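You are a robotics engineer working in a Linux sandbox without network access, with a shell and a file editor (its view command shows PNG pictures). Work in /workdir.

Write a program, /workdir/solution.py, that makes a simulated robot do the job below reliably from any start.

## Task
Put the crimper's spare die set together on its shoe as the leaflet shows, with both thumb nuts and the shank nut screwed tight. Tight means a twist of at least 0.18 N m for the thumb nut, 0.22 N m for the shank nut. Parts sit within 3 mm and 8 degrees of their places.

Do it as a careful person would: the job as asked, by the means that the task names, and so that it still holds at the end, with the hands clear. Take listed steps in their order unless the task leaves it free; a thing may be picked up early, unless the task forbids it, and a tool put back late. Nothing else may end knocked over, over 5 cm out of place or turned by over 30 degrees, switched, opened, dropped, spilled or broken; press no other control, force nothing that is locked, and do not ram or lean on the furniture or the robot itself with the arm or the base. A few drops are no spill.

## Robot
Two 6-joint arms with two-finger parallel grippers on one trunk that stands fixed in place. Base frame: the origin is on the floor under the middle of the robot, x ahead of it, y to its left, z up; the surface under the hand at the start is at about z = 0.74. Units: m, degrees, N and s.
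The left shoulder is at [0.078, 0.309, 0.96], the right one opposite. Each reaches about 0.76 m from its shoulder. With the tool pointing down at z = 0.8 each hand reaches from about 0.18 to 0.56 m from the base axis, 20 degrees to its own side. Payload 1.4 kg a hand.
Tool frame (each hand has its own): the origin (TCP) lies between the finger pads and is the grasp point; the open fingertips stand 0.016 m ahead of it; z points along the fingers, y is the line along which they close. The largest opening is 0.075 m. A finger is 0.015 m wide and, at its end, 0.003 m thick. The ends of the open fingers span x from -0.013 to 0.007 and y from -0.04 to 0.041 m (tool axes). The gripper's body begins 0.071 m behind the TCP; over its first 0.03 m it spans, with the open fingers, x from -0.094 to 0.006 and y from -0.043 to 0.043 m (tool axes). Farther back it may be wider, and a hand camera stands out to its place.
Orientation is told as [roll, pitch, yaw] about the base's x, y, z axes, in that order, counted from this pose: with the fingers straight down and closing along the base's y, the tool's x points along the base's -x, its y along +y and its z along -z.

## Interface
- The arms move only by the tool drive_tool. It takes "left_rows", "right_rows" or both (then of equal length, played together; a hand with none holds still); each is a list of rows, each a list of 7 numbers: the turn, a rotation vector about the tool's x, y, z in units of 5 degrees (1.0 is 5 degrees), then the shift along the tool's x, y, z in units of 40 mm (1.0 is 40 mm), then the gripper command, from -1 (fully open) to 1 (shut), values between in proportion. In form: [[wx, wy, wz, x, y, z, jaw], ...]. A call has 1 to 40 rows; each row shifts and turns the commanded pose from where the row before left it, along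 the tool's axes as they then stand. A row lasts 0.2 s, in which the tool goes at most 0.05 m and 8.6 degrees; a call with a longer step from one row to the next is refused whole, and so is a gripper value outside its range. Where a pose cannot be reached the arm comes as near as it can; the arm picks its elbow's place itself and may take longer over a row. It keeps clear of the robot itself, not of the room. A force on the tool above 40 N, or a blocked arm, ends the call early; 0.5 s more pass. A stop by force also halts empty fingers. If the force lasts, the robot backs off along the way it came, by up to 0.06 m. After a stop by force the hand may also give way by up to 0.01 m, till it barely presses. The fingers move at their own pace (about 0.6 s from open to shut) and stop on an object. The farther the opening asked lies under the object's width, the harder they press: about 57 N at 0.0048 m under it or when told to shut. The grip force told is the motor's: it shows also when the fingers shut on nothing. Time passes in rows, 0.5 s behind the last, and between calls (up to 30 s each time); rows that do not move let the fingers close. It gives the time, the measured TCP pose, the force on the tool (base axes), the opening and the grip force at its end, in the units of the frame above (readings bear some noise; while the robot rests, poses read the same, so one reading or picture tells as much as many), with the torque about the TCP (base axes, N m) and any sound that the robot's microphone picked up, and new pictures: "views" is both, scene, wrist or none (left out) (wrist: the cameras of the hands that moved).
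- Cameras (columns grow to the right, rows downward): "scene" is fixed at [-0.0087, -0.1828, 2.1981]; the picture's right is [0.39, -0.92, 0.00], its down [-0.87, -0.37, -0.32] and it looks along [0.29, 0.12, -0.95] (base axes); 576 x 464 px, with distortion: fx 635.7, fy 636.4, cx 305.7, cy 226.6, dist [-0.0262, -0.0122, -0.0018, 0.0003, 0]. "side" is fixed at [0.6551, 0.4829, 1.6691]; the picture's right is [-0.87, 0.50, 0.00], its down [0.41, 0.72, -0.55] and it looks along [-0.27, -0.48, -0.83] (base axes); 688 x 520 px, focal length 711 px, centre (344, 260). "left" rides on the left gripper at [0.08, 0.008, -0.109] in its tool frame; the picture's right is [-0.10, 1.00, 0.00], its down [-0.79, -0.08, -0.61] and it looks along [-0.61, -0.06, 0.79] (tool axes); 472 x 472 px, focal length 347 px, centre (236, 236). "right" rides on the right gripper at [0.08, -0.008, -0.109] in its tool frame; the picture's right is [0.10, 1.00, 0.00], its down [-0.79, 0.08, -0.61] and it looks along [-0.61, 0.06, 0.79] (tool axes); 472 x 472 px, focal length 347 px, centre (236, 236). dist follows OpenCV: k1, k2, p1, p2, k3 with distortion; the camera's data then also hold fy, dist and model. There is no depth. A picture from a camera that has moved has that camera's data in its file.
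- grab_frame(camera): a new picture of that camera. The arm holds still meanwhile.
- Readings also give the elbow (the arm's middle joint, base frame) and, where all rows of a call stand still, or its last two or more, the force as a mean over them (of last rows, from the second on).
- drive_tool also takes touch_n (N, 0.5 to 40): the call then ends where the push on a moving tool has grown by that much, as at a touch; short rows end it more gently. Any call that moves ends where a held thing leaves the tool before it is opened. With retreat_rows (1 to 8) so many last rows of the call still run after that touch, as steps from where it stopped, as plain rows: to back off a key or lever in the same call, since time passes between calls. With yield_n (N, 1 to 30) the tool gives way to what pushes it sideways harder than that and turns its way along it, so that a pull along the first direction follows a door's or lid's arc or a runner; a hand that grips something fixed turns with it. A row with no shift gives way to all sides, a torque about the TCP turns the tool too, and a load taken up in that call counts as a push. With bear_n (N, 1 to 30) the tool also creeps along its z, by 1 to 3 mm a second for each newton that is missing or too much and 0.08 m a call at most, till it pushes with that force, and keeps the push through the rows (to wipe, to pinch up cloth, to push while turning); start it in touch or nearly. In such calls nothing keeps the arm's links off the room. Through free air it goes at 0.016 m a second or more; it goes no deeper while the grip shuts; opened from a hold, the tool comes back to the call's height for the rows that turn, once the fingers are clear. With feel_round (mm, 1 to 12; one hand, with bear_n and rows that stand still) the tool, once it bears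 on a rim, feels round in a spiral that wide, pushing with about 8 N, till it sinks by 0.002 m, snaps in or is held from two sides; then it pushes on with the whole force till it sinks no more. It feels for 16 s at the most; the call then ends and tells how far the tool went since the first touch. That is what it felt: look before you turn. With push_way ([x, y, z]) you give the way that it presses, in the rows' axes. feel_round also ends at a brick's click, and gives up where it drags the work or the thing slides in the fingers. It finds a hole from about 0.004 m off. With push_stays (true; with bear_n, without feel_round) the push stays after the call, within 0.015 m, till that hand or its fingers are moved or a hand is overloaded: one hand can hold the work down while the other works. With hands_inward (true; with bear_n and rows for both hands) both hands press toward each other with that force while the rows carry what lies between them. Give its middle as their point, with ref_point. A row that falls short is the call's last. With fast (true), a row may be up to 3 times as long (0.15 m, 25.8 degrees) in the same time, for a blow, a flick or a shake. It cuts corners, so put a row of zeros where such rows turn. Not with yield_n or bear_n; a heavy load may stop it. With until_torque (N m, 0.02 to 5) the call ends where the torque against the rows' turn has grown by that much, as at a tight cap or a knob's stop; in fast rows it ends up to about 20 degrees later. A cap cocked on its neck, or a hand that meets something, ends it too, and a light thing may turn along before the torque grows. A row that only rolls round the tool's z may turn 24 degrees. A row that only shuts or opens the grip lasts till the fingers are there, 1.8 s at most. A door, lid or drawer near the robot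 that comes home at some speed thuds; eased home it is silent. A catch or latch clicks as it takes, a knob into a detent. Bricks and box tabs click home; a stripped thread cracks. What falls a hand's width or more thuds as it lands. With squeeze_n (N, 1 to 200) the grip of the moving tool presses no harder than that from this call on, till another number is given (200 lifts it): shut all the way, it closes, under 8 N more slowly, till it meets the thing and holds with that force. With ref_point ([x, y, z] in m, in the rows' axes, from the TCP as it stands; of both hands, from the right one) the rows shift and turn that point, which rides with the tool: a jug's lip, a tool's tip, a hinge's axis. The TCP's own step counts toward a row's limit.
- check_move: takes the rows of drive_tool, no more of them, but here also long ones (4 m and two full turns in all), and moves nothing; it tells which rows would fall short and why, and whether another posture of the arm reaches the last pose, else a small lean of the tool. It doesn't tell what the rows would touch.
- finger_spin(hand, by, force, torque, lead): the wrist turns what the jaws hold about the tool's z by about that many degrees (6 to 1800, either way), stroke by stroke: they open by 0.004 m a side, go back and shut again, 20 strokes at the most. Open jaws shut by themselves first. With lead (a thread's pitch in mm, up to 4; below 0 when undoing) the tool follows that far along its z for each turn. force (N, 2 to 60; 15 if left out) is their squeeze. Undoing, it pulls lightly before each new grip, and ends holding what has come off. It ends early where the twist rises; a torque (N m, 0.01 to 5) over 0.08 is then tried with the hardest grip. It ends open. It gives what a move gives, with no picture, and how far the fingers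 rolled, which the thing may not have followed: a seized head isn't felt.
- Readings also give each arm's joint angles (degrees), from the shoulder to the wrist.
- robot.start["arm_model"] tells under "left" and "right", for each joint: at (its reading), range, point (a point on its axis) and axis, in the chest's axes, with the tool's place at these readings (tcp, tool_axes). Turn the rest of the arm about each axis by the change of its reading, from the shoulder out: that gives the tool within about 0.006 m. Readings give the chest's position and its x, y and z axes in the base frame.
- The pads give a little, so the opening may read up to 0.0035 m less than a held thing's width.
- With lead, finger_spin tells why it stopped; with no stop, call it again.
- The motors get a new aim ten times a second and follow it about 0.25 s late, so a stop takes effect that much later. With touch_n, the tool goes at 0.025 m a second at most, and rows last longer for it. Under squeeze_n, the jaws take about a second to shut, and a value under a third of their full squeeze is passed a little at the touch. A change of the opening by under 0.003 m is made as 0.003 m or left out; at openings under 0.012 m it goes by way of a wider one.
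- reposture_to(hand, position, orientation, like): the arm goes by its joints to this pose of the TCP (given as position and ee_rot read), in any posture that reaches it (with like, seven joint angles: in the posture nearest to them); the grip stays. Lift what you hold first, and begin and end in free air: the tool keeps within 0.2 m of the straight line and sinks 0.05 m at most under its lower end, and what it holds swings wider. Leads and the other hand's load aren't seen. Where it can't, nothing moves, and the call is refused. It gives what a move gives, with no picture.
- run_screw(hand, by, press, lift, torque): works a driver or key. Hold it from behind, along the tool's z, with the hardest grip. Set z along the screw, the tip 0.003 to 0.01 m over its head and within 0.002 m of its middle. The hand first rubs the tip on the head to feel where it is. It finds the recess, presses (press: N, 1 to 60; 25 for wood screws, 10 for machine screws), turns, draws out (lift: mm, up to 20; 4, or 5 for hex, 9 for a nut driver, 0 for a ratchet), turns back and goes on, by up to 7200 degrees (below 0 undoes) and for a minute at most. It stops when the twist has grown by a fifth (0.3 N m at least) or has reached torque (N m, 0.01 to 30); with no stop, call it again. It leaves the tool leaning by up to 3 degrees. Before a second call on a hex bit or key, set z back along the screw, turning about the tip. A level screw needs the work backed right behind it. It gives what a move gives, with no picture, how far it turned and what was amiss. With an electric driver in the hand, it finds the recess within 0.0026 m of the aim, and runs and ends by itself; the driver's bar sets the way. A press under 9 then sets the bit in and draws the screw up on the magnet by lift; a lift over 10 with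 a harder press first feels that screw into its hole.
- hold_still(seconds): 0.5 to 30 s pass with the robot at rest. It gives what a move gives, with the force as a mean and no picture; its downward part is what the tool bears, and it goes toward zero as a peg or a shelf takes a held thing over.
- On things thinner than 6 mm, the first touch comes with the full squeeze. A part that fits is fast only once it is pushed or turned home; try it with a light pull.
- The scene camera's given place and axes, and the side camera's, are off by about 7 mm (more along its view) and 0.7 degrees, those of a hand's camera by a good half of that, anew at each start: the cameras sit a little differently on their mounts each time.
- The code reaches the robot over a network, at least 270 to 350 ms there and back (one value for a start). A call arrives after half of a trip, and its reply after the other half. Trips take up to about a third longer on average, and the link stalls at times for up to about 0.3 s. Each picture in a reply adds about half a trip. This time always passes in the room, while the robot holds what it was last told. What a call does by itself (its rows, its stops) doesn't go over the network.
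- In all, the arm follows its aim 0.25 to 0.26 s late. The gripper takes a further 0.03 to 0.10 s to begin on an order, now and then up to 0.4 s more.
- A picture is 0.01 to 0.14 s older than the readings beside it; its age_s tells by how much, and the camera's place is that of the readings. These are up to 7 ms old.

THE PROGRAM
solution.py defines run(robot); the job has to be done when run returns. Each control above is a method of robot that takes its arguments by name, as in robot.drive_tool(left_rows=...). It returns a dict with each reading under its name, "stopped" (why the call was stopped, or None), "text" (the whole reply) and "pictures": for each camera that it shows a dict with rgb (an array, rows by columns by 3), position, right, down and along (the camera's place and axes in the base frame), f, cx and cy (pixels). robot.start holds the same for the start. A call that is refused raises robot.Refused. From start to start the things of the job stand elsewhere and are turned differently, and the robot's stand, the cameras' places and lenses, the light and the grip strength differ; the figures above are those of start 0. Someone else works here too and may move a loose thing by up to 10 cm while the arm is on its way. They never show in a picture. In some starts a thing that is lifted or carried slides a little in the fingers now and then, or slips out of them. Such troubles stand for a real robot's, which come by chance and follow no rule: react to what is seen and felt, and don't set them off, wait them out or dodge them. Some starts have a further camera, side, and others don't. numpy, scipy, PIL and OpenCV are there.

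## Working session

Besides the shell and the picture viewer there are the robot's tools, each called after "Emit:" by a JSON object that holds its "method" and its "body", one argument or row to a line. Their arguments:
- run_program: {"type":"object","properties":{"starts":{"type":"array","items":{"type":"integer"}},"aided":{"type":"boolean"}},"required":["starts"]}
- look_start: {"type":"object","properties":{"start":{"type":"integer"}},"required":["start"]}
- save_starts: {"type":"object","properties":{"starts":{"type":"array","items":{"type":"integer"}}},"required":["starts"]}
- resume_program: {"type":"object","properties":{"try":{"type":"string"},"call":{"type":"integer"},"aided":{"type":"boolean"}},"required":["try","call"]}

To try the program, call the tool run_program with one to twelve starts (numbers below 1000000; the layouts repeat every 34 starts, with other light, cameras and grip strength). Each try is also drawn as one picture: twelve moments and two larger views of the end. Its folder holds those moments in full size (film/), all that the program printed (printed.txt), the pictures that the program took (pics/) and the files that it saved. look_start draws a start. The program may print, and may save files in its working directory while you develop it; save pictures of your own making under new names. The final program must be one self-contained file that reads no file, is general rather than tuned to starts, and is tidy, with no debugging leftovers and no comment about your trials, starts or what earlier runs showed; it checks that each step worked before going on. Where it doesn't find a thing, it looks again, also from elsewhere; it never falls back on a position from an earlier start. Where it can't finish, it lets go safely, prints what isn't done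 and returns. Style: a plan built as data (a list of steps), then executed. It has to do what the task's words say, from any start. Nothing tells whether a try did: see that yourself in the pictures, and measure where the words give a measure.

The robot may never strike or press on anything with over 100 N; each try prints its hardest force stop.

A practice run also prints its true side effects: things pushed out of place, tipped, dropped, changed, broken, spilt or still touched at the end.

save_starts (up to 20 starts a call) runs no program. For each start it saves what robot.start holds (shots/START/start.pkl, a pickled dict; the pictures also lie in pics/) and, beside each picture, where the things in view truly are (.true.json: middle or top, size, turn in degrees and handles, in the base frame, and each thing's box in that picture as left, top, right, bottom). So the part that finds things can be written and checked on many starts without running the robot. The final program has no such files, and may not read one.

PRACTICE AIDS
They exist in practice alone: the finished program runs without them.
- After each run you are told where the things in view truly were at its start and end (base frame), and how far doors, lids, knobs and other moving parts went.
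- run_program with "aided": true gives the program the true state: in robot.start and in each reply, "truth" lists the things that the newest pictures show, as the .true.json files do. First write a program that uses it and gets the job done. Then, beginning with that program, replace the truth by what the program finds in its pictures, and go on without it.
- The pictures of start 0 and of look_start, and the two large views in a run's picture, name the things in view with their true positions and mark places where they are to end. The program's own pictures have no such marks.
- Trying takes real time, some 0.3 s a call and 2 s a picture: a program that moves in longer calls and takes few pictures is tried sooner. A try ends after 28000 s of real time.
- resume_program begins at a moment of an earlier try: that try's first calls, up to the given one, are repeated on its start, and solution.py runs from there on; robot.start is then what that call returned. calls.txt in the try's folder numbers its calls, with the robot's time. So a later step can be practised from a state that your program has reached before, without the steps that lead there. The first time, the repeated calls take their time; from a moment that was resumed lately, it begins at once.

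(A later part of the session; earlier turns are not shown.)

```bash
cd /workdir && cat parts/40_estimate.py parts/60_world.py parts/25_kinds.py
```

```text
# ------------------------------------------------------------------ the filter

STATES = 180


class Frame:
    """A pose relative to a parent, whose error is six of the filter's states."""

    size = 6

    def __init__(self):
        self.parent, self.T, self.states = None, np.eye(4), None

    def placed(self):
        """The pose in the base frame, and the twist that each state gives it."""
        above, J = self.parent.placed() if self.parent else (np.eye(4), np.zeros((6, STATES)))
        T, R = above @ self.T, above[:3, :3]
        J[:, self.states] = np.block([[R, skew(T[:3, 3]) @ R], [np.zeros((3, 3)), R]])
        return T, J

    @property
    def pose(self):
        return self.parent.pose @ self.T if self.parent else self.T

    def correct(self, step):
        self.T = nudge(self.T, step)


class Joints:
    """An arm's tool frame.  Each joint's reading is off by an offset, a slope, backlash and a drift."""

    size = 24
    MIDDLE = np.array([0, 30, 90, 50, 0, 0]) * DEG
    OFFSET = np.array([1.5, 1.8, 2.2, 2.8, 2.8, 2.8]) * DEG
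    SLOPE = np.array([0.025, 0.02, 0.02, 0.025, 0.025, 0.006])
    BACKLASH = np.array([0.17, 0.02, 0.0, 0.02, 0.08, 0.1]) * DEG
    DRIFT = np.array([0.12, 0.18, 0.2, 0.3, 0.3, 0.3]) * DEG
    DRIFT_TRAVEL = 60 * DEG
    PRIOR = np.diag(np.r_[OFFSET, SLOPE, np.full(6, 0.08 * DEG), DRIFT] ** 2)

    def __init__(self, side, reading):
        self.side, self.reading, self.heading, self.states = side, reading, np.zeros(6), None
        self.terms = np.array([np.zeros(6), np.zeros(6), self.BACKLASH, np.zeros(6)])

    def _weights(self, q, heading):
        drift = np.exp(-length(q - self.reading) / self.DRIFT_TRAVEL)
        return np.array([np.ones(6), q - self.MIDDLE, -heading, np.full(6, drift)])

    def true(self, reading, heading):
        """The true angles at this reading, with the joints last moved the ways of heading."""
        return reading + (self._weights(reading, heading) * self.terms).sum(axis=0)

    def reading_for(self, q, heading=np.zeros(6)):
        rough = q - self.terms[0] - self.terms[1] * (q - self.MIDDLE)
        return rough + q - self.true(rough, heading)

    @property
    def q(self):
        return self.true(self.reading, self.heading)

    @property
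    def pose(self):
        return forward(self.side, self.q)

    def placed(self):
        T, points, axes = chain(self.side, self.q)
        J = np.zeros((6, STATES))
        J[:, self.states] = (np.tile(np.c_[np.cross(points, axes), axes].T, 4)
                             * self._weights(self.reading, self.heading).ravel())
        return T, J

    def correct(self, step):
        self.terms += step.reshape(4, 6)


class Filter:
    """A Kalman filter over the errors of all frames."""

    def __init__(self):
        self.frames, self.P = [], np.zeros((STATES, STATES))

    def add(self, frame, covariance=0.0):
        first = sum(other.size for other in self.frames)
        frame.states = slice(first, first + frame.size)
        self.P[frame.states, frame.states] = covariance
        self.frames.append(frame)
        return frame

    def attach(self, frame, parent, T, covariance):
        """Start afresh on a frame, at T in its parent's frame."""
        frame.parent, frame.T = parent, T
        self.P[frame.states] = self.P[:, frame.states] = 0
        self.P[frame.states, frame.states] = covariance

    def loosen(self, frame, covariance):
        self.P[frame.states, frame.states] += covariance

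    def moved(self, joints, reading):
        """Take a new reading of an arm; the farther it went, the less is known of its drift."""
        kept = np.exp(-length(reading - joints.reading) / joints.DRIFT_TRAVEL)
        drift = slice(joints.states.stop - 6, joints.states.stop)
        joints.reading = reading
        joints.terms[3] *= kept
        self.P[drift] *= kept
        self.P[:, drift] *= kept
        self.P[drift, drift] += np.diag((1 - kept ** 2) * joints.DRIFT ** 2 + (0.04 * DEG) ** 2)

    @staticmethod
    def _relative(frame, viewer):
        (T, J), (V, K) = frame.placed(), viewer.placed()
        H = J - K
        H[:3] -= skew(T[:3, 3]) @ H[3:]
        return invert(V) @ T, twice(V[:3, :3].T) @ H

    def expect(self, frame, viewer):
        """Where frame should be as seen from viewer, and the covariance of that."""
        T, H = self._relative(frame, viewer)
        return T, H @ self.P @ H.T

    def update(self, frame, camera, match):
        total = np.zeros(STATES)
        for _ in range(3):
            T, H = self._relative(frame, camera)
            gain = self.P @ H.T @ np.linalg.inv(np.eye(6) + match.information @ H @ self.P @ H.T)
            step = gain @ (match.pull + match.information @ (gap(match.T, T) + H @ total)) - total
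            total += step
            for each in self.frames:
                each.correct(step[each.states])
        self.P -= gain @ match.information @ H @ self.P
        self.P = (self.P + self.P.T) / 2


# ------------------------------------------------------------------ the world

class Thing(Frame):
    """A thing that was seen keeps its last pose when it is no longer known to be there."""

    def __init__(self, kind):
        super().__init__()
        self.kind, self.shape, self.match = kind, kind.shape, None
        self.seen = self.known = self.seated = self.given_up = False

    @property
    def middle(self):
        return apply(self.pose, self.kind.middle)


class World:
    """The things on the table, all placed in the shoe's frame, and the cameras that look at them."""

    SHIFTS = (spread((0.08, 0.08, 0.05), 0.08), spread((3, 3, 1.5), (3, 3, 8)))
    SLIDES = (spread((0.3, 0.05, 0.3), (0.2, 0.7, 0.2)), spread((3, 0.1, 3), (1.5, 6, 1.5)), spread((7, 0.5, 7), (5, 20, 5)))

    def __init__(self, robot):
        self.robot, self.filter = robot, Filter()
        self.arms = [Arm(robot, side, self.filter) for side in ARM_BASE]
        self.things = [self.filter.add(Thing(kind)) for kind in FIXTURES + PARTS]
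        self.shoe = self.things[0]
        self.scene = self.filter.add(Frame())
        self.filter.attach(self.scene, None, axes_pose(robot.start["pictures"]["scene"]), spread(9, 0.7))

    def all(self, kind):
        return [thing for thing in self.things if thing.kind is kind]

    def missing(self, kinds):
        return [thing for thing in self.things if thing.kind in kinds and not thing.known]

    def terrain(self, without=None, known_only=False):
        left_out = [without] + [arm.held for arm in self.arms]
        return Terrain([thing for thing in self.things
                        if (thing.known if known_only else thing.seen) and thing not in left_out])

    def put(self, thing, T, covariance):
        """Note that thing lies at T in the base frame."""
        parent = None if thing is self.shoe else self.shoe
        back = invert(parent.pose) if parent else np.eye(4)
        if thing.kind.round:
            spinless = np.eye(6) - np.outer(np.r_[0, 0, 0, T[:3, 2]], np.r_[0, 0, 0, T[:3, 2]])
            covariance = spinless @ covariance @ spinless
        self.filter.attach(thing, parent, back @ T, recast(covariance, back[:3, :3]))
        thing.seen, thing.known, thing.given_up = True, True, False

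    def in_front_of(self, shape, T, camera, besides=None):
        """The known things that may hide a shape at T from the camera, with their poses before it."""
        def cone(shape, T):
            corners = apply(T, shape.corners)
            middle = corners.mean(axis=0)
            radius = np.linalg.norm(corners - middle, axis=1).max()
            return middle / length(middle), np.arcsin(min(1.0, radius / length(middle)))

        back, (way, angle), others = invert(camera.pose), cone(shape, T), []
        for thing in self.things:
            if thing.known and thing is not besides:
                other_way, other_angle = cone(thing.shape, back @ thing.pose)
                if np.arccos(np.clip(way @ other_way, -1, 1)) < angle + other_angle:
                    others.append((thing.shape, back @ thing.pose))
        return others

    def _slacks(self, thing):
        """How far a thing may have moved in its parent's frame since it was last seen, the likeliest first."""
        if thing is self.shoe:
            return [np.zeros((6, 6))]
        if thing.parent is self.shoe:
            shifts = self.SHIFTS[:1] if thing.seated else self.SHIFTS
            return [recast(shift, lever=-thing.T[:3, :3] @ thing.kind.middle) for shift in shifts]
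        return [recast(slide, lever=thing.T[:3, 3] - Z * 0.01) for slide in self.SLIDES]

    def measure(self, thing, picture, camera):
        """Fit a known thing in a picture and learn from that; one that plainly is not there is no longer known."""
        T, covariance = self.filter.expect(thing, camera)
        others = self.in_front_of(thing.shape, T, camera, thing)
        shown, best = len(picture.visible(thing.shape, T, others)), None
        if shown < 20:
            return
        for slack in self._slacks(thing):
            doubt = covariance + recast(slack, T[:3, :3] @ thing.T[:3, :3].T)
            match = picture.locate(thing.shape, T, doubt, others)
            miss = gap(match.T, T)
            if (match.count >= 15 and match.support > (thing.match.support + 0.1 if thing.match else 0.5)
                    and miss @ np.linalg.solve(doubt + spread(0.3, 0.3), miss) < 30):
                thing.match, best = match, slack
                if match.support > 0.72:
                    break
        if thing.match:
            self.filter.loosen(thing, best)
            self.filter.update(thing, camera, thing.match)
        elif thing.parent is self.shoe and not thing.seated and T[2, 3] < 0.35:
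            thing.known = shown < 0.6 * len(thing.shape.outline(invert(T)[:3, 3]))

    def look(self, arm):
        """Take a picture and measure everything known that it shows, the largest things first."""
        picture, back = arm.picture(), invert(arm.camera.pose)
        shown = {}
        for thing in self.things:
            thing.match = None
            if thing.known and thing.kind is not LEAFLET and length(apply(back, thing.middle)) < 0.5:
                shown[thing] = len(picture.visible(thing.shape, back @ thing.pose)) * thing.shape.spacing
        for thing in sorted(shown, key=lambda thing: -shown[thing] * (3 if thing is self.shoe else 1)):
            if shown[thing]:
                self.measure(thing, picture, arm.camera)
        return picture

    def overview(self):
        return Picture(self.robot.grab_frame(camera="scene")["pictures"]["scene"])


# ------------------------------------------------------------------ kinds of things

@dataclass
class Pinch:
    """A place to take a part, in its frame (mm): the fingers meet at centre, along axis."""
    centre: tuple
    axis: np.ndarray
    width: float
    depths: tuple = (8, 4)
    cost: float = 0.0
    round: bool = True


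@dataclass(eq=False)
class Grip:
    """The tool's pose in a part's frame."""
    T: np.ndarray
    pinch: Pinch
    cost: float


@dataclass(eq=False)
class Kind:
    """A kind of thing.  It may rest upright or turned by one of topples; the first usual of these are common."""
    name: str
    shape: Shape
    colours: tuple
    pinches: tuple = ()
    round: bool = False
    reversible: bool = False
    shiny: bool = False
    weight: float = 0.0
    topples: tuple = ()
    usual: int = 1

    @cached_property
    def middle(self):
        return (self.shape.corners.min(axis=0) + self.shape.corners.max(axis=0)) / 2

    @cached_property
    def radius(self):
        return np.linalg.norm(self.shape.corners - self.middle, axis=1).max()

    @property
    def large(self):
        return self.radius > 0.06

    @cached_property
    def rests(self):
        """The poses in which the part lies on a level surface, its middle over the origin; upright first."""
        poses = []
        for axis, angle in ((Y, 0), *self.topples):
            T = turned(axis, angle) @ shifted(*-self.middle)
            poses.append(shifted(z=-apply(T, self.shape.corners)[:, 2].min()) @ T)
        return poses

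    @cached_property
    def grips(self):
        grips = []
        for pinch, angle, aside in itertools.product(self.pinches, range(0, 360, 10), (0, 4)):
            along = rotation(pinch.axis * angle * DEG) @ -Z
            R = np.c_[np.cross(pinch.axis, along), pinch.axis, along]
            for rank, depth in enumerate(pinch.depths):
                T = pose(R, (pinch.centre - R @ (aside, 0, FINGERTIP - depth)) * MM)
                hand = apply(T, hand_at((pinch.width + 1.5) * MM))
                if not self.shape.contains(hand).any():
                    grips.append(Grip(T, pinch, pinch.cost + 0.5 * rank + 0.08 * aside))
        return grips

    def equivalents(self, T):
        """The poses in which the part looks just as it does at T."""
        if not self.round:
            poses = [T, T @ turned(Z, 180)]
        elif abs(T[2, 2]) > 0.95:
            poses = [T @ turned(Z, angle) for angle in range(0, 360, 15)]
        else:
            level = np.arctan2(T[2, 1], T[2, 0]) / DEG
            poses = [T @ turned(Z, level), T @ turned(Z, level + 180)]
        over = shifted(*2 * self.middle) @ turned(Y, 180)
        return poses + [U @ over for U in poses if self.reversible]

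    def miss(self, T, upright):
        """How far the part at T is from an upright pose: aside and above in mm, and turned in degrees."""
        step = min((gap(U, upright) for U in self.equivalents(T)), key=lambda step: length(step[3:]))
        return length(step[:2]) / MM, step[2] / MM, length(step[3:5] if self.round else step[3:]) / DEG


SHOE = Kind("shoe", SHAPES["shoe"], ("grey",))
LEAFLET = Kind("leaflet", SHAPES["leaflet"], ("grey", "wood"))
HOLDER = Kind("holder", SHAPES["holder"], ("wood",))
BOARD = Kind("board", SHAPES["board"], ("wood",))
REST = Kind("rest", SHAPES["rest"], ("wood",))
CARTON = Kind("carton", SHAPES["carton"], ("wood", "yellow", "grey"))
BLOCK = Kind("die block", SHAPES["die block"], ("grey",),
             (Pinch((0, 0, 16), X, 24, (6, 3), 0, False), Pinch((0, 0, 12), Y, 36, (6, 3), 0.3, False)),
             shiny=True, weight=1.8, topples=((X, 90), (Y, 180), (Y, 114)))
CLAMP = Kind("clamp", SHAPES["clamp"], ("grey",),
             (Pinch((0, 0, 7), Y, 28, (3.5, 2), 0, False), Pinch((0, 0, 7), X, 36, (3.5, 2), 0, False)),
             reversible=True, weight=0.75, topples=((X, 90), (Y, 90)))
THUMB_NUT = Kind("thumb nut", SHAPES["thumb nut"], ("yellow", "wood", "grey"), (Pinch((0, 0, 10), Y, 24.6, (4, 2)),),
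                 round=True, weight=0.4, topples=((Y, 180), (Y, 90)))
PIN = Kind("stop pin", SHAPES["stop pin"], ("red",), (Pinch((0, 0, 21), Y, 14, (5, 3)),),
           round=True, weight=0.1, topples=((Y, 90), (Y, 77), (Y, 180)), usual=3)
PILLAR = Kind("pillar", SHAPES["pillar"], ("grey", "wood"), (Pinch((0, 0, 78), Y, 16, (10, 4)),),
              round=True, reversible=True, shiny=True, weight=1.4, topples=((Y, 90),))
SPRING = Kind("spring", SHAPES["spring"], ("yellow",), (Pinch((0, 0, 33), Y, 26, (10, 6)),),
              round=True, reversible=True, weight=0.4, topples=((Y, 90),))
PLATE = Kind("punch plate", SHAPES["punch plate"], ("blue",),
             (Pinch((0, 0, 8), Y, 40, (4.5, 3), 0, False),
              *(Pinch((0, 0, 17), rotation(Z * angle * DEG) @ X, 20.4, (3,), 1.0) for angle in (-60, -30, 0, 30, 60))),
             weight=3.0, topples=((X, 20), (X, -20)), usual=3)
PUNCH = Kind("punch", SHAPES["punch"], ("grey",), (Pinch((0, 0, 42), Y, 16, (4, 2)),),
             round=True, shiny=True, weight=0.3, topples=((Y, 82), (Y, 180)))
SHANK_NUT = Kind("shank nut", SHAPES["shank nut"], ("grey",),
                 (Pinch((0, 0, 14), Y, 34, (8, 4)), Pinch((0, 0, 36), Y, 15.8, (7, 4), 0.3)),
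                 round=True, weight=0.9, topples=((Y, 91), (Y, 114), (Y, 180)), usual=3)
FIXTURES = (SHOE, LEAFLET, HOLDER, BOARD, REST, CARTON)
PARTS = (PLATE, SPRING, SPRING, PILLAR, PILLAR, SHANK_NUT, BLOCK, CLAMP, CLAMP, THUMB_NUT, THUMB_NUT, PIN, PUNCH)
```

```bash
cd /workdir && cat parts/70_planner.py parts/75_routes.py parts/78_scout.py parts/55_terrain.py; cat dev/hooks.py build.py
```

```text
# ------------------------------------------------------------------ planning

@dataclass(eq=False)
class Seat:
    """A place for a part: at T in the frame of a thing.

    The part is clear of everything entry mm above it and counts as in below sunk mm.  It may be let go
    at the heights in drops, and has to be centred to within play mm.
    """
    on: Thing
    T: np.ndarray
    entry: float = 0.0
    sunk: float = np.inf
    drops: tuple = (0,)
    play: float = 2.0

    @property
    def pose(self):
        return self.on.pose @ self.T


@dataclass
class Hold:
    """One way for an arm to have a part in its fingers at one place; turn is one of the part's symmetries."""
    cost: float
    arm: Arm
    grip: Grip
    turn: np.ndarray
    opening: float
    drop: float


class Planner:
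    """Finds the cheapest series of picks and placings that takes a part to its seat.

    After failed tries the costs are blurred, so that other ways get their turn.
    """

    CRAMPED = {2: 2.5, 3: 1.2, 5: 0.4, 8: 0.1}
    REGRIP = 3.0
    SPOTS = ((0.34, 0.0), (0.36, -0.22), (0.36, 0.22))

    def __init__(self, world, part, failures=0):
        self.world, self.part, self.kind = world, part, part.kind
        self.terrain = world.terrain(without=part)
        self.blur, self.random = min(failures, 3), np.random.default_rng(failures)

    @staticmethod
    def strain(arm, q):
        """What it costs to work near the end of a joint's range or with a straight elbow."""
        reading = arm.joints.reading_for(q)
        slack = np.minimum(reading - JOINT_LOW, JOINT_HIGH - reading) / DEG
        return (np.maximum(0, 1 - slack / (12, 12, 45, 10, 12, 15)) ** 2).sum() * 8

    def holds(self, T, terrain, gaps, rise, drops=(0,), care=1.0, grips=None, arms=None):
        """For each arm and grip, the best way to hold the part at T and to rise from there."""
        tries = {}
        for part, grip in itertools.product(self.kind.equivalents(T), grips or self.kind.grips):
            tool = part @ grip.T
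            tilt = np.arctan2(-tool[2, 0], -tool[2, 2]) / DEG
            if -45 < tilt < 72 and abs(tool[2, 1]) < 0.6:
                for arm in arms or self.world.arms:
                    q = arm.solve(tool, 3)
                    if q is not None:
                        cost = care * ((tilt - 5) / 40) ** 2 + self.strain(arm, q) + 0.1 * q[5] ** 2 + grip.cost / 2
                        tries.setdefault((arm, grip), []).append((cost + self.blur * self.random.random(), part))
        holds = {}
        for (arm, grip), entries in tries.items():
            best = None
            for (cost, part), drop in itertools.product(sorted(entries, key=lambda entry: entry[0]), drops):
                cost += 0.1 * drop
                if best and cost >= best.cost or arm.solve(raised(part @ grip.T, rise), 3) is None:
                    continue
                q = arm.solve(raised(part @ grip.T, drop))
                for spare in gaps if q is not None else ():
                    opening = (grip.pinch.width + 2 * spare) * MM
                    room = terrain.room(arm.side, q, hand_at(opening))
                    total = cost + self.CRAMPED.get(room, 0) + 0.1 * (gaps[0] - spare)
                    if room and (not best or total < best.cost):
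                        best = Hold(total, arm, grip, invert(T) @ part, opening, drop)
            if best:
                holds[arm, grip] = best
        return holds

    def free_seats(self):
        """Poses in which the part could be laid down on free table."""
        shoe = self.world.shoe.pose
        x, y = np.mgrid[-0.4:0.4:0.01, -0.17:0.05:0.01]
        points = apply(shoe, np.c_[x.ravel(), y.ravel(), np.zeros(x.size)])
        crowding = sum(self.terrain.height(points + offset * reach, 32) > TABLE + MM
                       for offset in BALL[BALL[:, 2] == 0] for reach in (0.005, 0.04, 0.07))
        skin = self.kind.shape.points
        for spot in self.SPOTS:
            place = points[np.argmin(np.linalg.norm(points[:, :2] - spot, axis=1) + 0.02 * crowding)]
            for rest in self.kind.rests[:2 if self.kind.round else 1]:
                alike = self.kind.round and abs(rest[2, 2]) > 0.95
                for yaw in range(0, 1 if alike else 360 if self.kind.round else 180, 30):
                    T = shifted(*place) @ turned(Z, yaw) @ rest
                    if self.terrain.height(apply(T, skin), 12).max() < TABLE + MM:
                        yield Seat(self.world.shoe, invert(shoe) @ T)

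    def placings(self, seat, **choice):
        return self.holds(seat.pose, self.terrain, (8, 5, 3), seat.entry + 30, seat.drops, 2 if seat.entry else 1, **choice)

    def placing(self, arm, seat):
        """The seat and the hold for the part as it now sits in the fingers; free table if seat cannot be reached."""
        grips = [Grip(invert(self.part.T), arm.pinch, 0.0)]
        for seats in ([seat] if seat else [], self.free_seats()):
            options = [(each, hold) for each in seats for hold in self.placings(each, grips=grips, arms=[arm]).values()]
            if options:
                return min(options, key=lambda option: option[1].cost)
        raise Trouble(f"no place to put the {self.kind.name} down")

    def first_transfer(self, goal):
        """The first pick of the best series to goal (to any free place without one), and where it leads."""
        picks = self.holds(self.part.pose, self.world.terrain(), (9, 5.5, 3.5), 45)
        last = self.placings(goal) if goal else {}
        queue, order = [], itertools.count()

        def extend(cost, picks, seat, places, first):
            keys = [key for key in picks if key in places]
            if keys:
                key = min(keys, key=lambda key: picks[key].cost + places[key].cost)
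                heapq.heappush(queue, (cost + picks[key].cost + places[key].cost, next(order), seat,
                                       first or (picks[key], seat)))

        extend(0.0, picks, goal, last, None)
        if queue and queue[0][0] < min(hold.cost for hold in picks.values()) + self.REGRIP + 1:
            return queue[0][3]
        stops = {seat: self.placings(seat) for seat in self.free_seats()} if picks else {}
        for seat, places in stops.items():
            extend(self.REGRIP, picks, seat, places, None)
        while queue:
            cost, _, seat, first = heapq.heappop(queue)
            if seat is goal or not goal:
                return first
            if seat in stops:
                picks = stops.pop(seat)
                extend(cost, picks, goal, last, first)
                for other, places in stops.items():
                    extend(cost + self.REGRIP, picks, other, places, first)
        raise Blocked(f"no way to take the {self.kind.name} to its place")


# ------------------------------------------------------------------ getting about

def load_points(arm):
    """The hand as it is now, with what it holds."""
    points = hand_at(max(arm.opening, arm.width))
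    return np.vstack([points, apply(arm.held.T, arm.held.shape.points)]) if arm.held else points


def route(arm, terrain, goal, margin, floor):
    """Joint angles that lead the arm to goal: straight up out of the things, across, and straight down."""
    points = load_points(arm)

    def room(q):
        return terrain.room(arm.side, q, points, floor)

    def climb(q):
        steps, start = [q], forward(arm.side, q)
        while room(steps[-1]) < margin and len(steps) < 10:
            higher = arm.solve(raised(start, 15 * len(steps)))
            if higher is None:
                break
            steps.append(higher)
        return steps

    def least_room(a, b):
        return min(room(q) for q in np.linspace(a, b, int(max(abs(b - a)) / (2 * DEG)) + 2))

    up, down = climb(arm.wanted), climb(goal)[::-1]
    a, b = up[-1], down[0]
    needed = min(margin * 0.6, room(a), room(b))
    detours = np.random.default_rng(0).normal(size=(150, 6)) * (12, 15, 15, 15, 0, 0) * DEG
    vias = [a + share * (b - a) + detour - np.array([0, 8, 0, 0, 0, 0]) * DEG
            for share, detour in zip(itertools.cycle((0.2, 0.5, 0.8)), detours)]
    vias = [via for via in vias if arm.solve(forward(arm.side, via)) is not None]
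    if least_room(a, b) >= needed:
        return up[1:] + down
    for via in sorted(vias, key=lambda via: length((via - a)[:4]) + length((via - b)[:4])):
        if room(via) >= needed and least_room(a, via) >= needed and least_room(via, b) >= needed:
            return up[1:] + [via] + down
    raise Trouble(f"no free way for the {arm.side} arm")


def viewpoint(terrain, target, arms, distances, margin, floor, avoid):
    """An arm and its joint angles from which its camera sees target well, unlike from the poses in avoid."""
    sight = np.array([-np.sin(19 * DEG), 0, np.cos(19 * DEG)])
    options = []
    for arm in arms:
        outward = np.arctan2(*(target - ARM_BASE[arm.side])[1::-1]) / DEG
        for turn, tilt, distance in itertools.product(range(-90, 91, 30), range(-15, 46, 10), distances):
            R = tool_axes(outward + turn, tilt)
            T = pose(R, target - R @ (arm.camera.T[:3, 3] + distance * sight))
            q = arm.solve(T, 3)
            if q is not None:
                alike = sum(max(0.0, 1 - length(gap(T, U)[3:]) / (50 * DEG)) for U in avoid)
                cost = (tilt / 35) ** 2 + (turn / 90) ** 2 + 12 * distance + 0.3 * length(q - arm.wanted) + 4 * alike
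                options.append((cost, arm, q, apply(T, arm.camera.T[:3, 3])))
    points = hand_at(Arm.OPEN)
    for _, arm, q, eye in sorted(options, key=lambda option: option[0]):
        line = np.linspace(target, eye, 60)
        line = line[np.linalg.norm(line - target, axis=1) > 0.035]
        if terrain.room(arm.side, q, points, floor) >= margin and terrain.clearance(line) >= 3:
            return arm, q
    raise Trouble("no place to look from")


class Scout:
    """Moves the arms about and looks for things."""

    NEAR = (0.2, 0.25, 0.31, 0.38, 0.45)

    def __init__(self, robot):
        self.world = World(robot)
        self.busy, self.margin = list(self.world.arms), 32

    @property
    def floor(self):
        """An empty hand travels above the parts, in case one of them is not where it was."""
        return TABLE + (0.12 if self.world.missing(PARTS) else 0.055)

    def follow(self, arm, q):
        if not arm.held:
            arm.make_sure()
        arm.trim = np.zeros(6)
        arm.move(route(arm, self.world.terrain(), q, self.margin, 0.0 if arm.held else self.floor))

    def park(self, besides=None):
        for arm in [arm for arm in self.busy if arm is not besides]:
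            self.follow(arm, np.array([80 if arm.side == "left" else -80, 0, 100, 76, 0, 0]) * DEG)
            self.busy.remove(arm)

    def travel(self, arm, q):
        """Go to q through free air, with the other arm out of the way."""
        self.park(besides=arm)
        self.busy = [arm]
        self.follow(arm, q)

    def view(self, target, arms=None, distances=NEAR, avoid=()):
        """Look at a point from close by; gives the finder for that picture and the tool's pose."""
        arm, q = viewpoint(self.world.terrain(), target, arms or self.world.arms, distances, self.margin, self.floor, avoid)
        self.travel(arm, q)
        if arm.opening < Arm.OPEN:
            arm.drive(arm.fingers(Arm.OPEN) + arm.pause(3))
        return Finder(self.world, self.world.look(arm), arm.camera), arm.pose

    def lookouts(self):
        """Finders for pictures of the whole bench: from the scene camera, then from each raised hand."""
        self.park()
        yield Finder(self.world, self.world.overview(), self.world.scene)
        for arm, tilt in itertools.product(self.world.arms, (35, 55)):
            inward = -1 if arm.side == "left" else 1
            self.travel(arm, arm.reach(pose(tool_axes(20 * inward, tilt), (0.36, -0.15 * inward, 1.08))))
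            yield Finder(self.world, arm.picture(), arm.camera)

    def survey(self):
        """Find the shoe and what else is fixed, and let each arm learn its errors on the shoe."""
        world = self.world
        for finder in self.lookouts():
            finder.discover([SHOE], 0.6)
            if world.shoe.known:
                finder.discover([LEAFLET], 0.45)
                finder.discover_large()
            if not world.missing([SHOE, LEAFLET]):
                break
        if not world.shoe.known:
            raise Trouble("the shoe is not to be seen")
        for arm in world.arms:
            earlier = []
            while len(earlier) < 2 or len(earlier) < 5 and not (arm.calibrated and world.shoe.match):
                earlier.append(self.view(world.shoe.middle, [arm], self.NEAR[1 if earlier else 2:], earlier)[1])
            if not (arm.calibrated and world.shoe.match):
                raise Trouble(f"the {arm.side} hand's camera does not make out the shoe")
        self.margin = 20

    def places_to_search(self, effort):
        """Where the missing parts were, what the scene camera cannot explain, and at last the whole bench."""
        world = self.world
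        yield from [thing.middle for thing in world.missing(PARTS) if thing.seen]
        self.park()
        leads = Finder(world, world.overview(), world.scene, effort > 0).leads()
        yield from sorted(leads, key=lambda place: place[1])
        if effort > 1:
            for x, y in itertools.product(np.arange(-0.6, 0.61, 0.12), np.arange(-0.15, 0.3, 0.1)):
                yield apply(world.shoe.pose, np.array([x, y, 0.015]))

    def explained(self, place):
        return any(np.linalg.norm((apply(thing.pose, thing.shape.points) - place)[:, :2], axis=1).min() < 5 * MM
                   for thing in self.world.things if thing.known and thing.kind in (REST, *PARTS))

    def search(self, needed):
        """Look about until every part is known, from new sides and less strictly in each round.

        A part that cannot be found is not looked for again until its kind is needed.
        """
        world, earlier = self.world, []

        def sought():
            return [part for part in world.missing(PARTS) if part.kind is needed or not part.given_up]

        for effort, trust in enumerate((0.6, 0.55, 0.51)):
            looked, places = [], self.places_to_search(effort)
            while sought() and (place := next(places, None)) is not None:
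                if effort == 0 and self.explained(place) or any(length(place - other) < 0.03 for other in looked):
                    continue
                looked.append(place)
                try:
                    finder, tool = self.view(place, avoid=[T for where, T in earlier if length(where - place) < 0.05])
                except Trouble:
                    continue
                earlier.append((place, tool))
                finder.thorough = effort > 0 or any(part.seen for part in sought())
                finder.discover_large()
                finder.discover(PARTS, trust)
        for part in sought():
            part.given_up = True

    def inspect(self, part):
        """Make sure of a part from close by; one that fits poorly is forgotten, to be found afresh."""
        earlier = []
        while part.known and len(earlier) < 3:
            earlier.append(self.view(part.middle, avoid=earlier)[1])
            if part.match and part.match.support > 0.62 - 0.04 * len(earlier):
                return
        part.known = False
        raise Trouble(f"the {part.kind.name} is not where it was")


# ------------------------------------------------------------------ obstacles

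def hand_points():
    """Points on the hand, as three sets: one finger at no opening, the rest of the hand, and a unit ball."""
    tip = [(x, y, z) for xs, ys, z in (((-7, 7), (0, 3), 16), ((-14, 7), (0, 4), 8), ((-29, 7), (0, 7), -10))
           for x in xs for y in ys]
    root = [(x, y, z) for xs, ys, z in (((-29, 7), (0, 7), -10), ((-50, 8), (0, 16), -32), ((-94, 9), (0, 42), -55))
            for x in xs for y in ys]
    body = (Shape(1).block((-98, 12), (-62, 62), (-100, -55)).round_solid(((36, -200), (36, -100)), -44)
            .block((62, 99), (-26, 26), (-132, -92)).block((-20, 70), (-12, 12), (-135, -113)))
    ball = np.array([p for p in itertools.product((-1, 0, 1), repeat=3) if any(p)], float)
    return (np.vstack([Solid(tip).skin(4), Solid(root).skin(9)]), body.skin(16),
            ball / np.linalg.norm(ball, axis=1, keepdims=True))


FINGERTIP = 16
FINGER, HAND_BODY, BALL = hand_points()


def hand_at(opening):
    finger = FINGER + Y * opening / 2
    return np.vstack([finger, finger * (1, -1, 1), HAND_BODY])


class Terrain:
    """The height of everything on the table, mapped again with each of several margins around it."""

    CORNER, CELLS = np.array([0.0, -0.85]), (1050, 1700)
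    MARGINS = (2, 3, 5, 8, 12, 20, 32)
    DECK_EDGE, DECK_TOP = 0.15, 0.9

    def __init__(self, things):
        heights = np.full(self.CELLS, TABLE, np.float32)
        heights[:int(self.DECK_EDGE / MM)] = self.DECK_TOP
        for thing in things:
            for solid in thing.shape.solids:
                self._draw(heights, solid, thing.pose)
        self.maps = []
        for grown in range(1, self.MARGINS[-1] + 1):
            brush = cv2.getStructuringElement(cv2.MORPH_CROSS if grown % 2 else cv2.MORPH_RECT, (3, 3))
            heights = cv2.dilate(heights, brush)
            if grown in self.MARGINS:
                self.maps.append(heights)

    def _draw(self, heights, solid, T):
        cells = np.round((apply(T, solid.corners)[:, :2] - self.CORNER) / MM).astype(np.int32)
        low, high = np.maximum(cells.min(axis=0), 0), np.minimum(cells.max(axis=0) + 1, self.CELLS)
        if (high <= low).any():
            return
        mask = np.zeros(high - low, np.uint8)
        cv2.fillConvexPoly(mask, cv2.convexHull(np.ascontiguousarray((cells - low)[:, ::-1], np.int32)), 1)
        x, y = (np.mgrid[low[0]:high[0], low[1]:high[1]].T * MM + self.CORNER).T
        top = np.full(x.shape, apply(T, solid.corners)[:, 2].max())
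        for a, b, c, d in solid.planes @ invert(T):
            if c > 0.3:
                top = np.minimum(top, -(a * x + b * y + d) / c)
        window = heights[low[0]:high[0], low[1]:high[1]]
        window[:] = np.maximum(window, top * mask)

    def _cells(self, points):
        return tuple(np.clip(np.round((points[:, :2] - self.CORNER) / MM), 0, np.array(self.CELLS) - 1).astype(int).T)

    def height(self, points, margin):
        """The highest ground within margin mm of each point."""
        return self.maps[self.MARGINS.index(margin)][self._cells(points)]

    def clearance(self, points):
        """The widest margin (mm) that all these points keep."""
        rows, columns = self._cells(points)
        z = points[:, 2]
        for margin, heights in zip(self.MARGINS[::-1], self.maps[::-1]):
            near = z < heights[rows, columns] + margin * MM
            if not near.any():
                return margin
            rows, columns, z = rows[near], columns[near], z[near]
        return 0

    def room(self, side, q, points, floor=0.0):
        """The clearance of an arm at q whose hand, with its load, is made of points and is to stay above floor."""
        T, joints, _ = chain(side, q)
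        if (points @ T[2, :3]).min() + T[2, 3] < floor:
            return 0
        centres = [joints[4], joints[3], 0.7 * joints[3] + 0.3 * joints[2], 0.4 * joints[3] + 0.6 * joints[2]]
        return self.clearance(np.vstack([apply(T, points)] + [centre + 0.045 * BALL for centre in centres]))
# ---- development hooks (never part of the final program)
import sys, pickle, time, traceback
sys.path.insert(0, '/workdir/src')
import show
np.set_printoptions(linewidth=220, suppress=True, precision=2)
LOG = open('dev.txt', 'w', buffering=1)
_print = print
def print(*a, **k):
    _print('\n[%d]' % Spy.me.n, *a, file=LOG)
    if not str(a[0]).startswith('done'): _print('[%d]' % Spy.me.n, *a, **k)
class Spy:
    def __init__(s, robot):
        Spy.me = s; s._r = robot; s.start = robot.start; s.Refused = robot.Refused; s.n = 0; s.t = 0; s.log = open('log.pkl', 'wb'); pickle.dump(('start', {}, {k: v for k, v in robot.start.items() if k != 'pictures'}), s.log)
    def __getattr__(s, name):
        f = getattr(s._r, name)
        def call(**kw):
            r = f(**kw); s.n += 1; s.t = r.get('t', s.t)
            pickle.dump((name, kw, {k: v for k, v in r.items() if k != 'pictures'}), s.log); s.log.flush()
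            odd = {k: v for k, v in r.items() if k not in ('t', 'text', 'pictures', 'truth', 'taken', 'stopped') and not k.endswith(('_position', '_ee_rot', '_contact_force', '_wrist_torque', '_width', '_grip_force', 'joint angles', '_elbow', 'mean force', 'z of')) and not k.startswith(('chest', 'stop'))}
            if r.get('stopped') or odd: _print('\n   !! call', s.n, name, (r.get('stopped') or '')[:90], odd, file=LOG)
            return r
        return call
SNAPS = []
def snapshot(world, picture, camera, side):
    back = invert(camera.pose); n = world.robot.n
    items = [(t.shape, back @ t.pose, (0, 255, 0) if t.match else (255, 0, 255) if t.known else (255, 0, 0), world.in_front_of(t.shape, back @ t.pose, camera, t)) for t in world.things if t.seen]
    im = show.draw(picture, items, 2, flip=side != 'scene', text='%d %s' % (n, side))
    cv2.imwrite('ov_%04d.jpg' % n, im[..., ::-1], [1, 80])
    snap = dict(n=n, side=side, camera=camera.pose, mount=camera.T, width=next((a.width for a in world.arms if a.side == side), 0), things=[(t.kind.name, t.known, t.pose, t.match.support if t.match else None) for t in world.things], seated=[t.seated for t in world.things], held=[t.parent not in (None, world.shoe) for t in world.things])
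    with open('snaps.pkl', 'ab') as f: pickle.dump(snap, f)
_look = World.look
def look_and_draw(self, arm):
    before = [t.known for t in self.things]
    picture = _look(self, arm); snapshot(self, picture, arm.camera, arm.side)
    for t, k in zip(self.things, before):
        if k and not t.known: dev('\n[%d] FORGOT' % self.robot.n, t.kind.name)
    return picture
World.look = look_and_draw
_discover = Finder.discover
def discover_and_draw(self, kinds, support):
    before = [t.known for t in self.world.things]; _discover(self, kinds, support)
    if before != [t.known for t in self.world.things]:
        snapshot(self.world, self.picture, self.camera, next((a.side for a in self.world.arms if a.camera is self.camera), 'scene'))
Finder.discover = discover_and_draw
U6 = np.repeat([MM, DEG], 3)
def dev(tag, *a):
    _print(tag, *[('%.1f' % x if isinstance(x, float) else np.round(x, 1) if isinstance(x, np.ndarray) else x) for x in a], end='; ', file=LOG)
def dev_find(finder, find, thing, trust):
    T = finder.camera.pose @ find.match.T
    if find.trust > trust - 0.07: _print('\n[%d] %s %s %.2f/%.2f at %s tilt %.0f' % (Spy.me.n, 'FOUND' if thing and find.trust > trust else 'weak ' if thing else 'extra', find.kind.name, find.trust, find.match.support, np.round(apply(T, find.kind.middle), 3).tolist(), np.degrees(np.arccos(np.clip(T[2, 2], -1, 1)))), end=' ', file=LOG)
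def dev_plan(w, part, hold, direct):
    arm = hold.arm
    if arm.held: dev('\n[%d] place' % Spy.me.n, 'direct' if direct else 'via', 'cost', float(hold.cost), 'drop', hold.drop, 'width', arm.width / MM, 'slid', gap(part.T, w.nominal) / U6)
    else:
        tool = part.pose @ hold.turn @ hold.grip.T; w.nominal = invert(hold.grip.T)
        dev('\n[%d] t=%d PICK' % (Spy.me.n, Spy.me.t), part.kind.name, arm.side, 'direct' if direct else 'via', 'tilt %.0f' % (np.arctan2(-tool[2, 0], -tool[2, 2]) / DEG), 'cost', float(hold.cost), 'opening', hold.opening / MM)
_run = run
PROFILE = True
cv2.setNumThreads(1)
def run(robot):
    import cProfile; t = time.process_time(); pr = cProfile.Profile() if PROFILE else None
    if pr: pr.enable()
    _run(Spy(robot)); _print('cpu %.0f' % (time.process_time() - t))
    if pr: pr.dump_stats('prof')
"""Joins parts/*.py into solution.py (and core.py for offline tests); an optional dev tail is appended to solution.py only."""
import glob, sys
text = ''.join(open(f).read() for f in sorted(glob.glob('/workdir/parts/*.py')))
open('/workdir/src/core.py', 'w').write(text)
for tail in sys.argv[1:]:
    text += '\n\n' + open(tail).read()
open('/workdir/solution.py', 'w').write(text)
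import builtins, symtable
top = symtable.symtable(text, 'solution.py', 'exec')
defined = {s.get_name() for s in top.get_symbols() if s.is_assigned() or s.is_imported() or s.is_namespace()} | set(dir(builtins))
used = set()
def walk(t):
    for s in t.get_symbols():
        if s.is_global() and s.is_referenced():
            used.add(s.get_name())
            if s.get_name() not in defined and not s.get_name().startswith('__'): print('UNDEFINED', s.get_name(), 'in', t.get_name())
    for c in t.get_children(): walk(c)
walk(top)
if len(sys.argv) == 1 and 'def run(' in text: print('unused:', sorted(defined - used - set(dir(builtins))))
```

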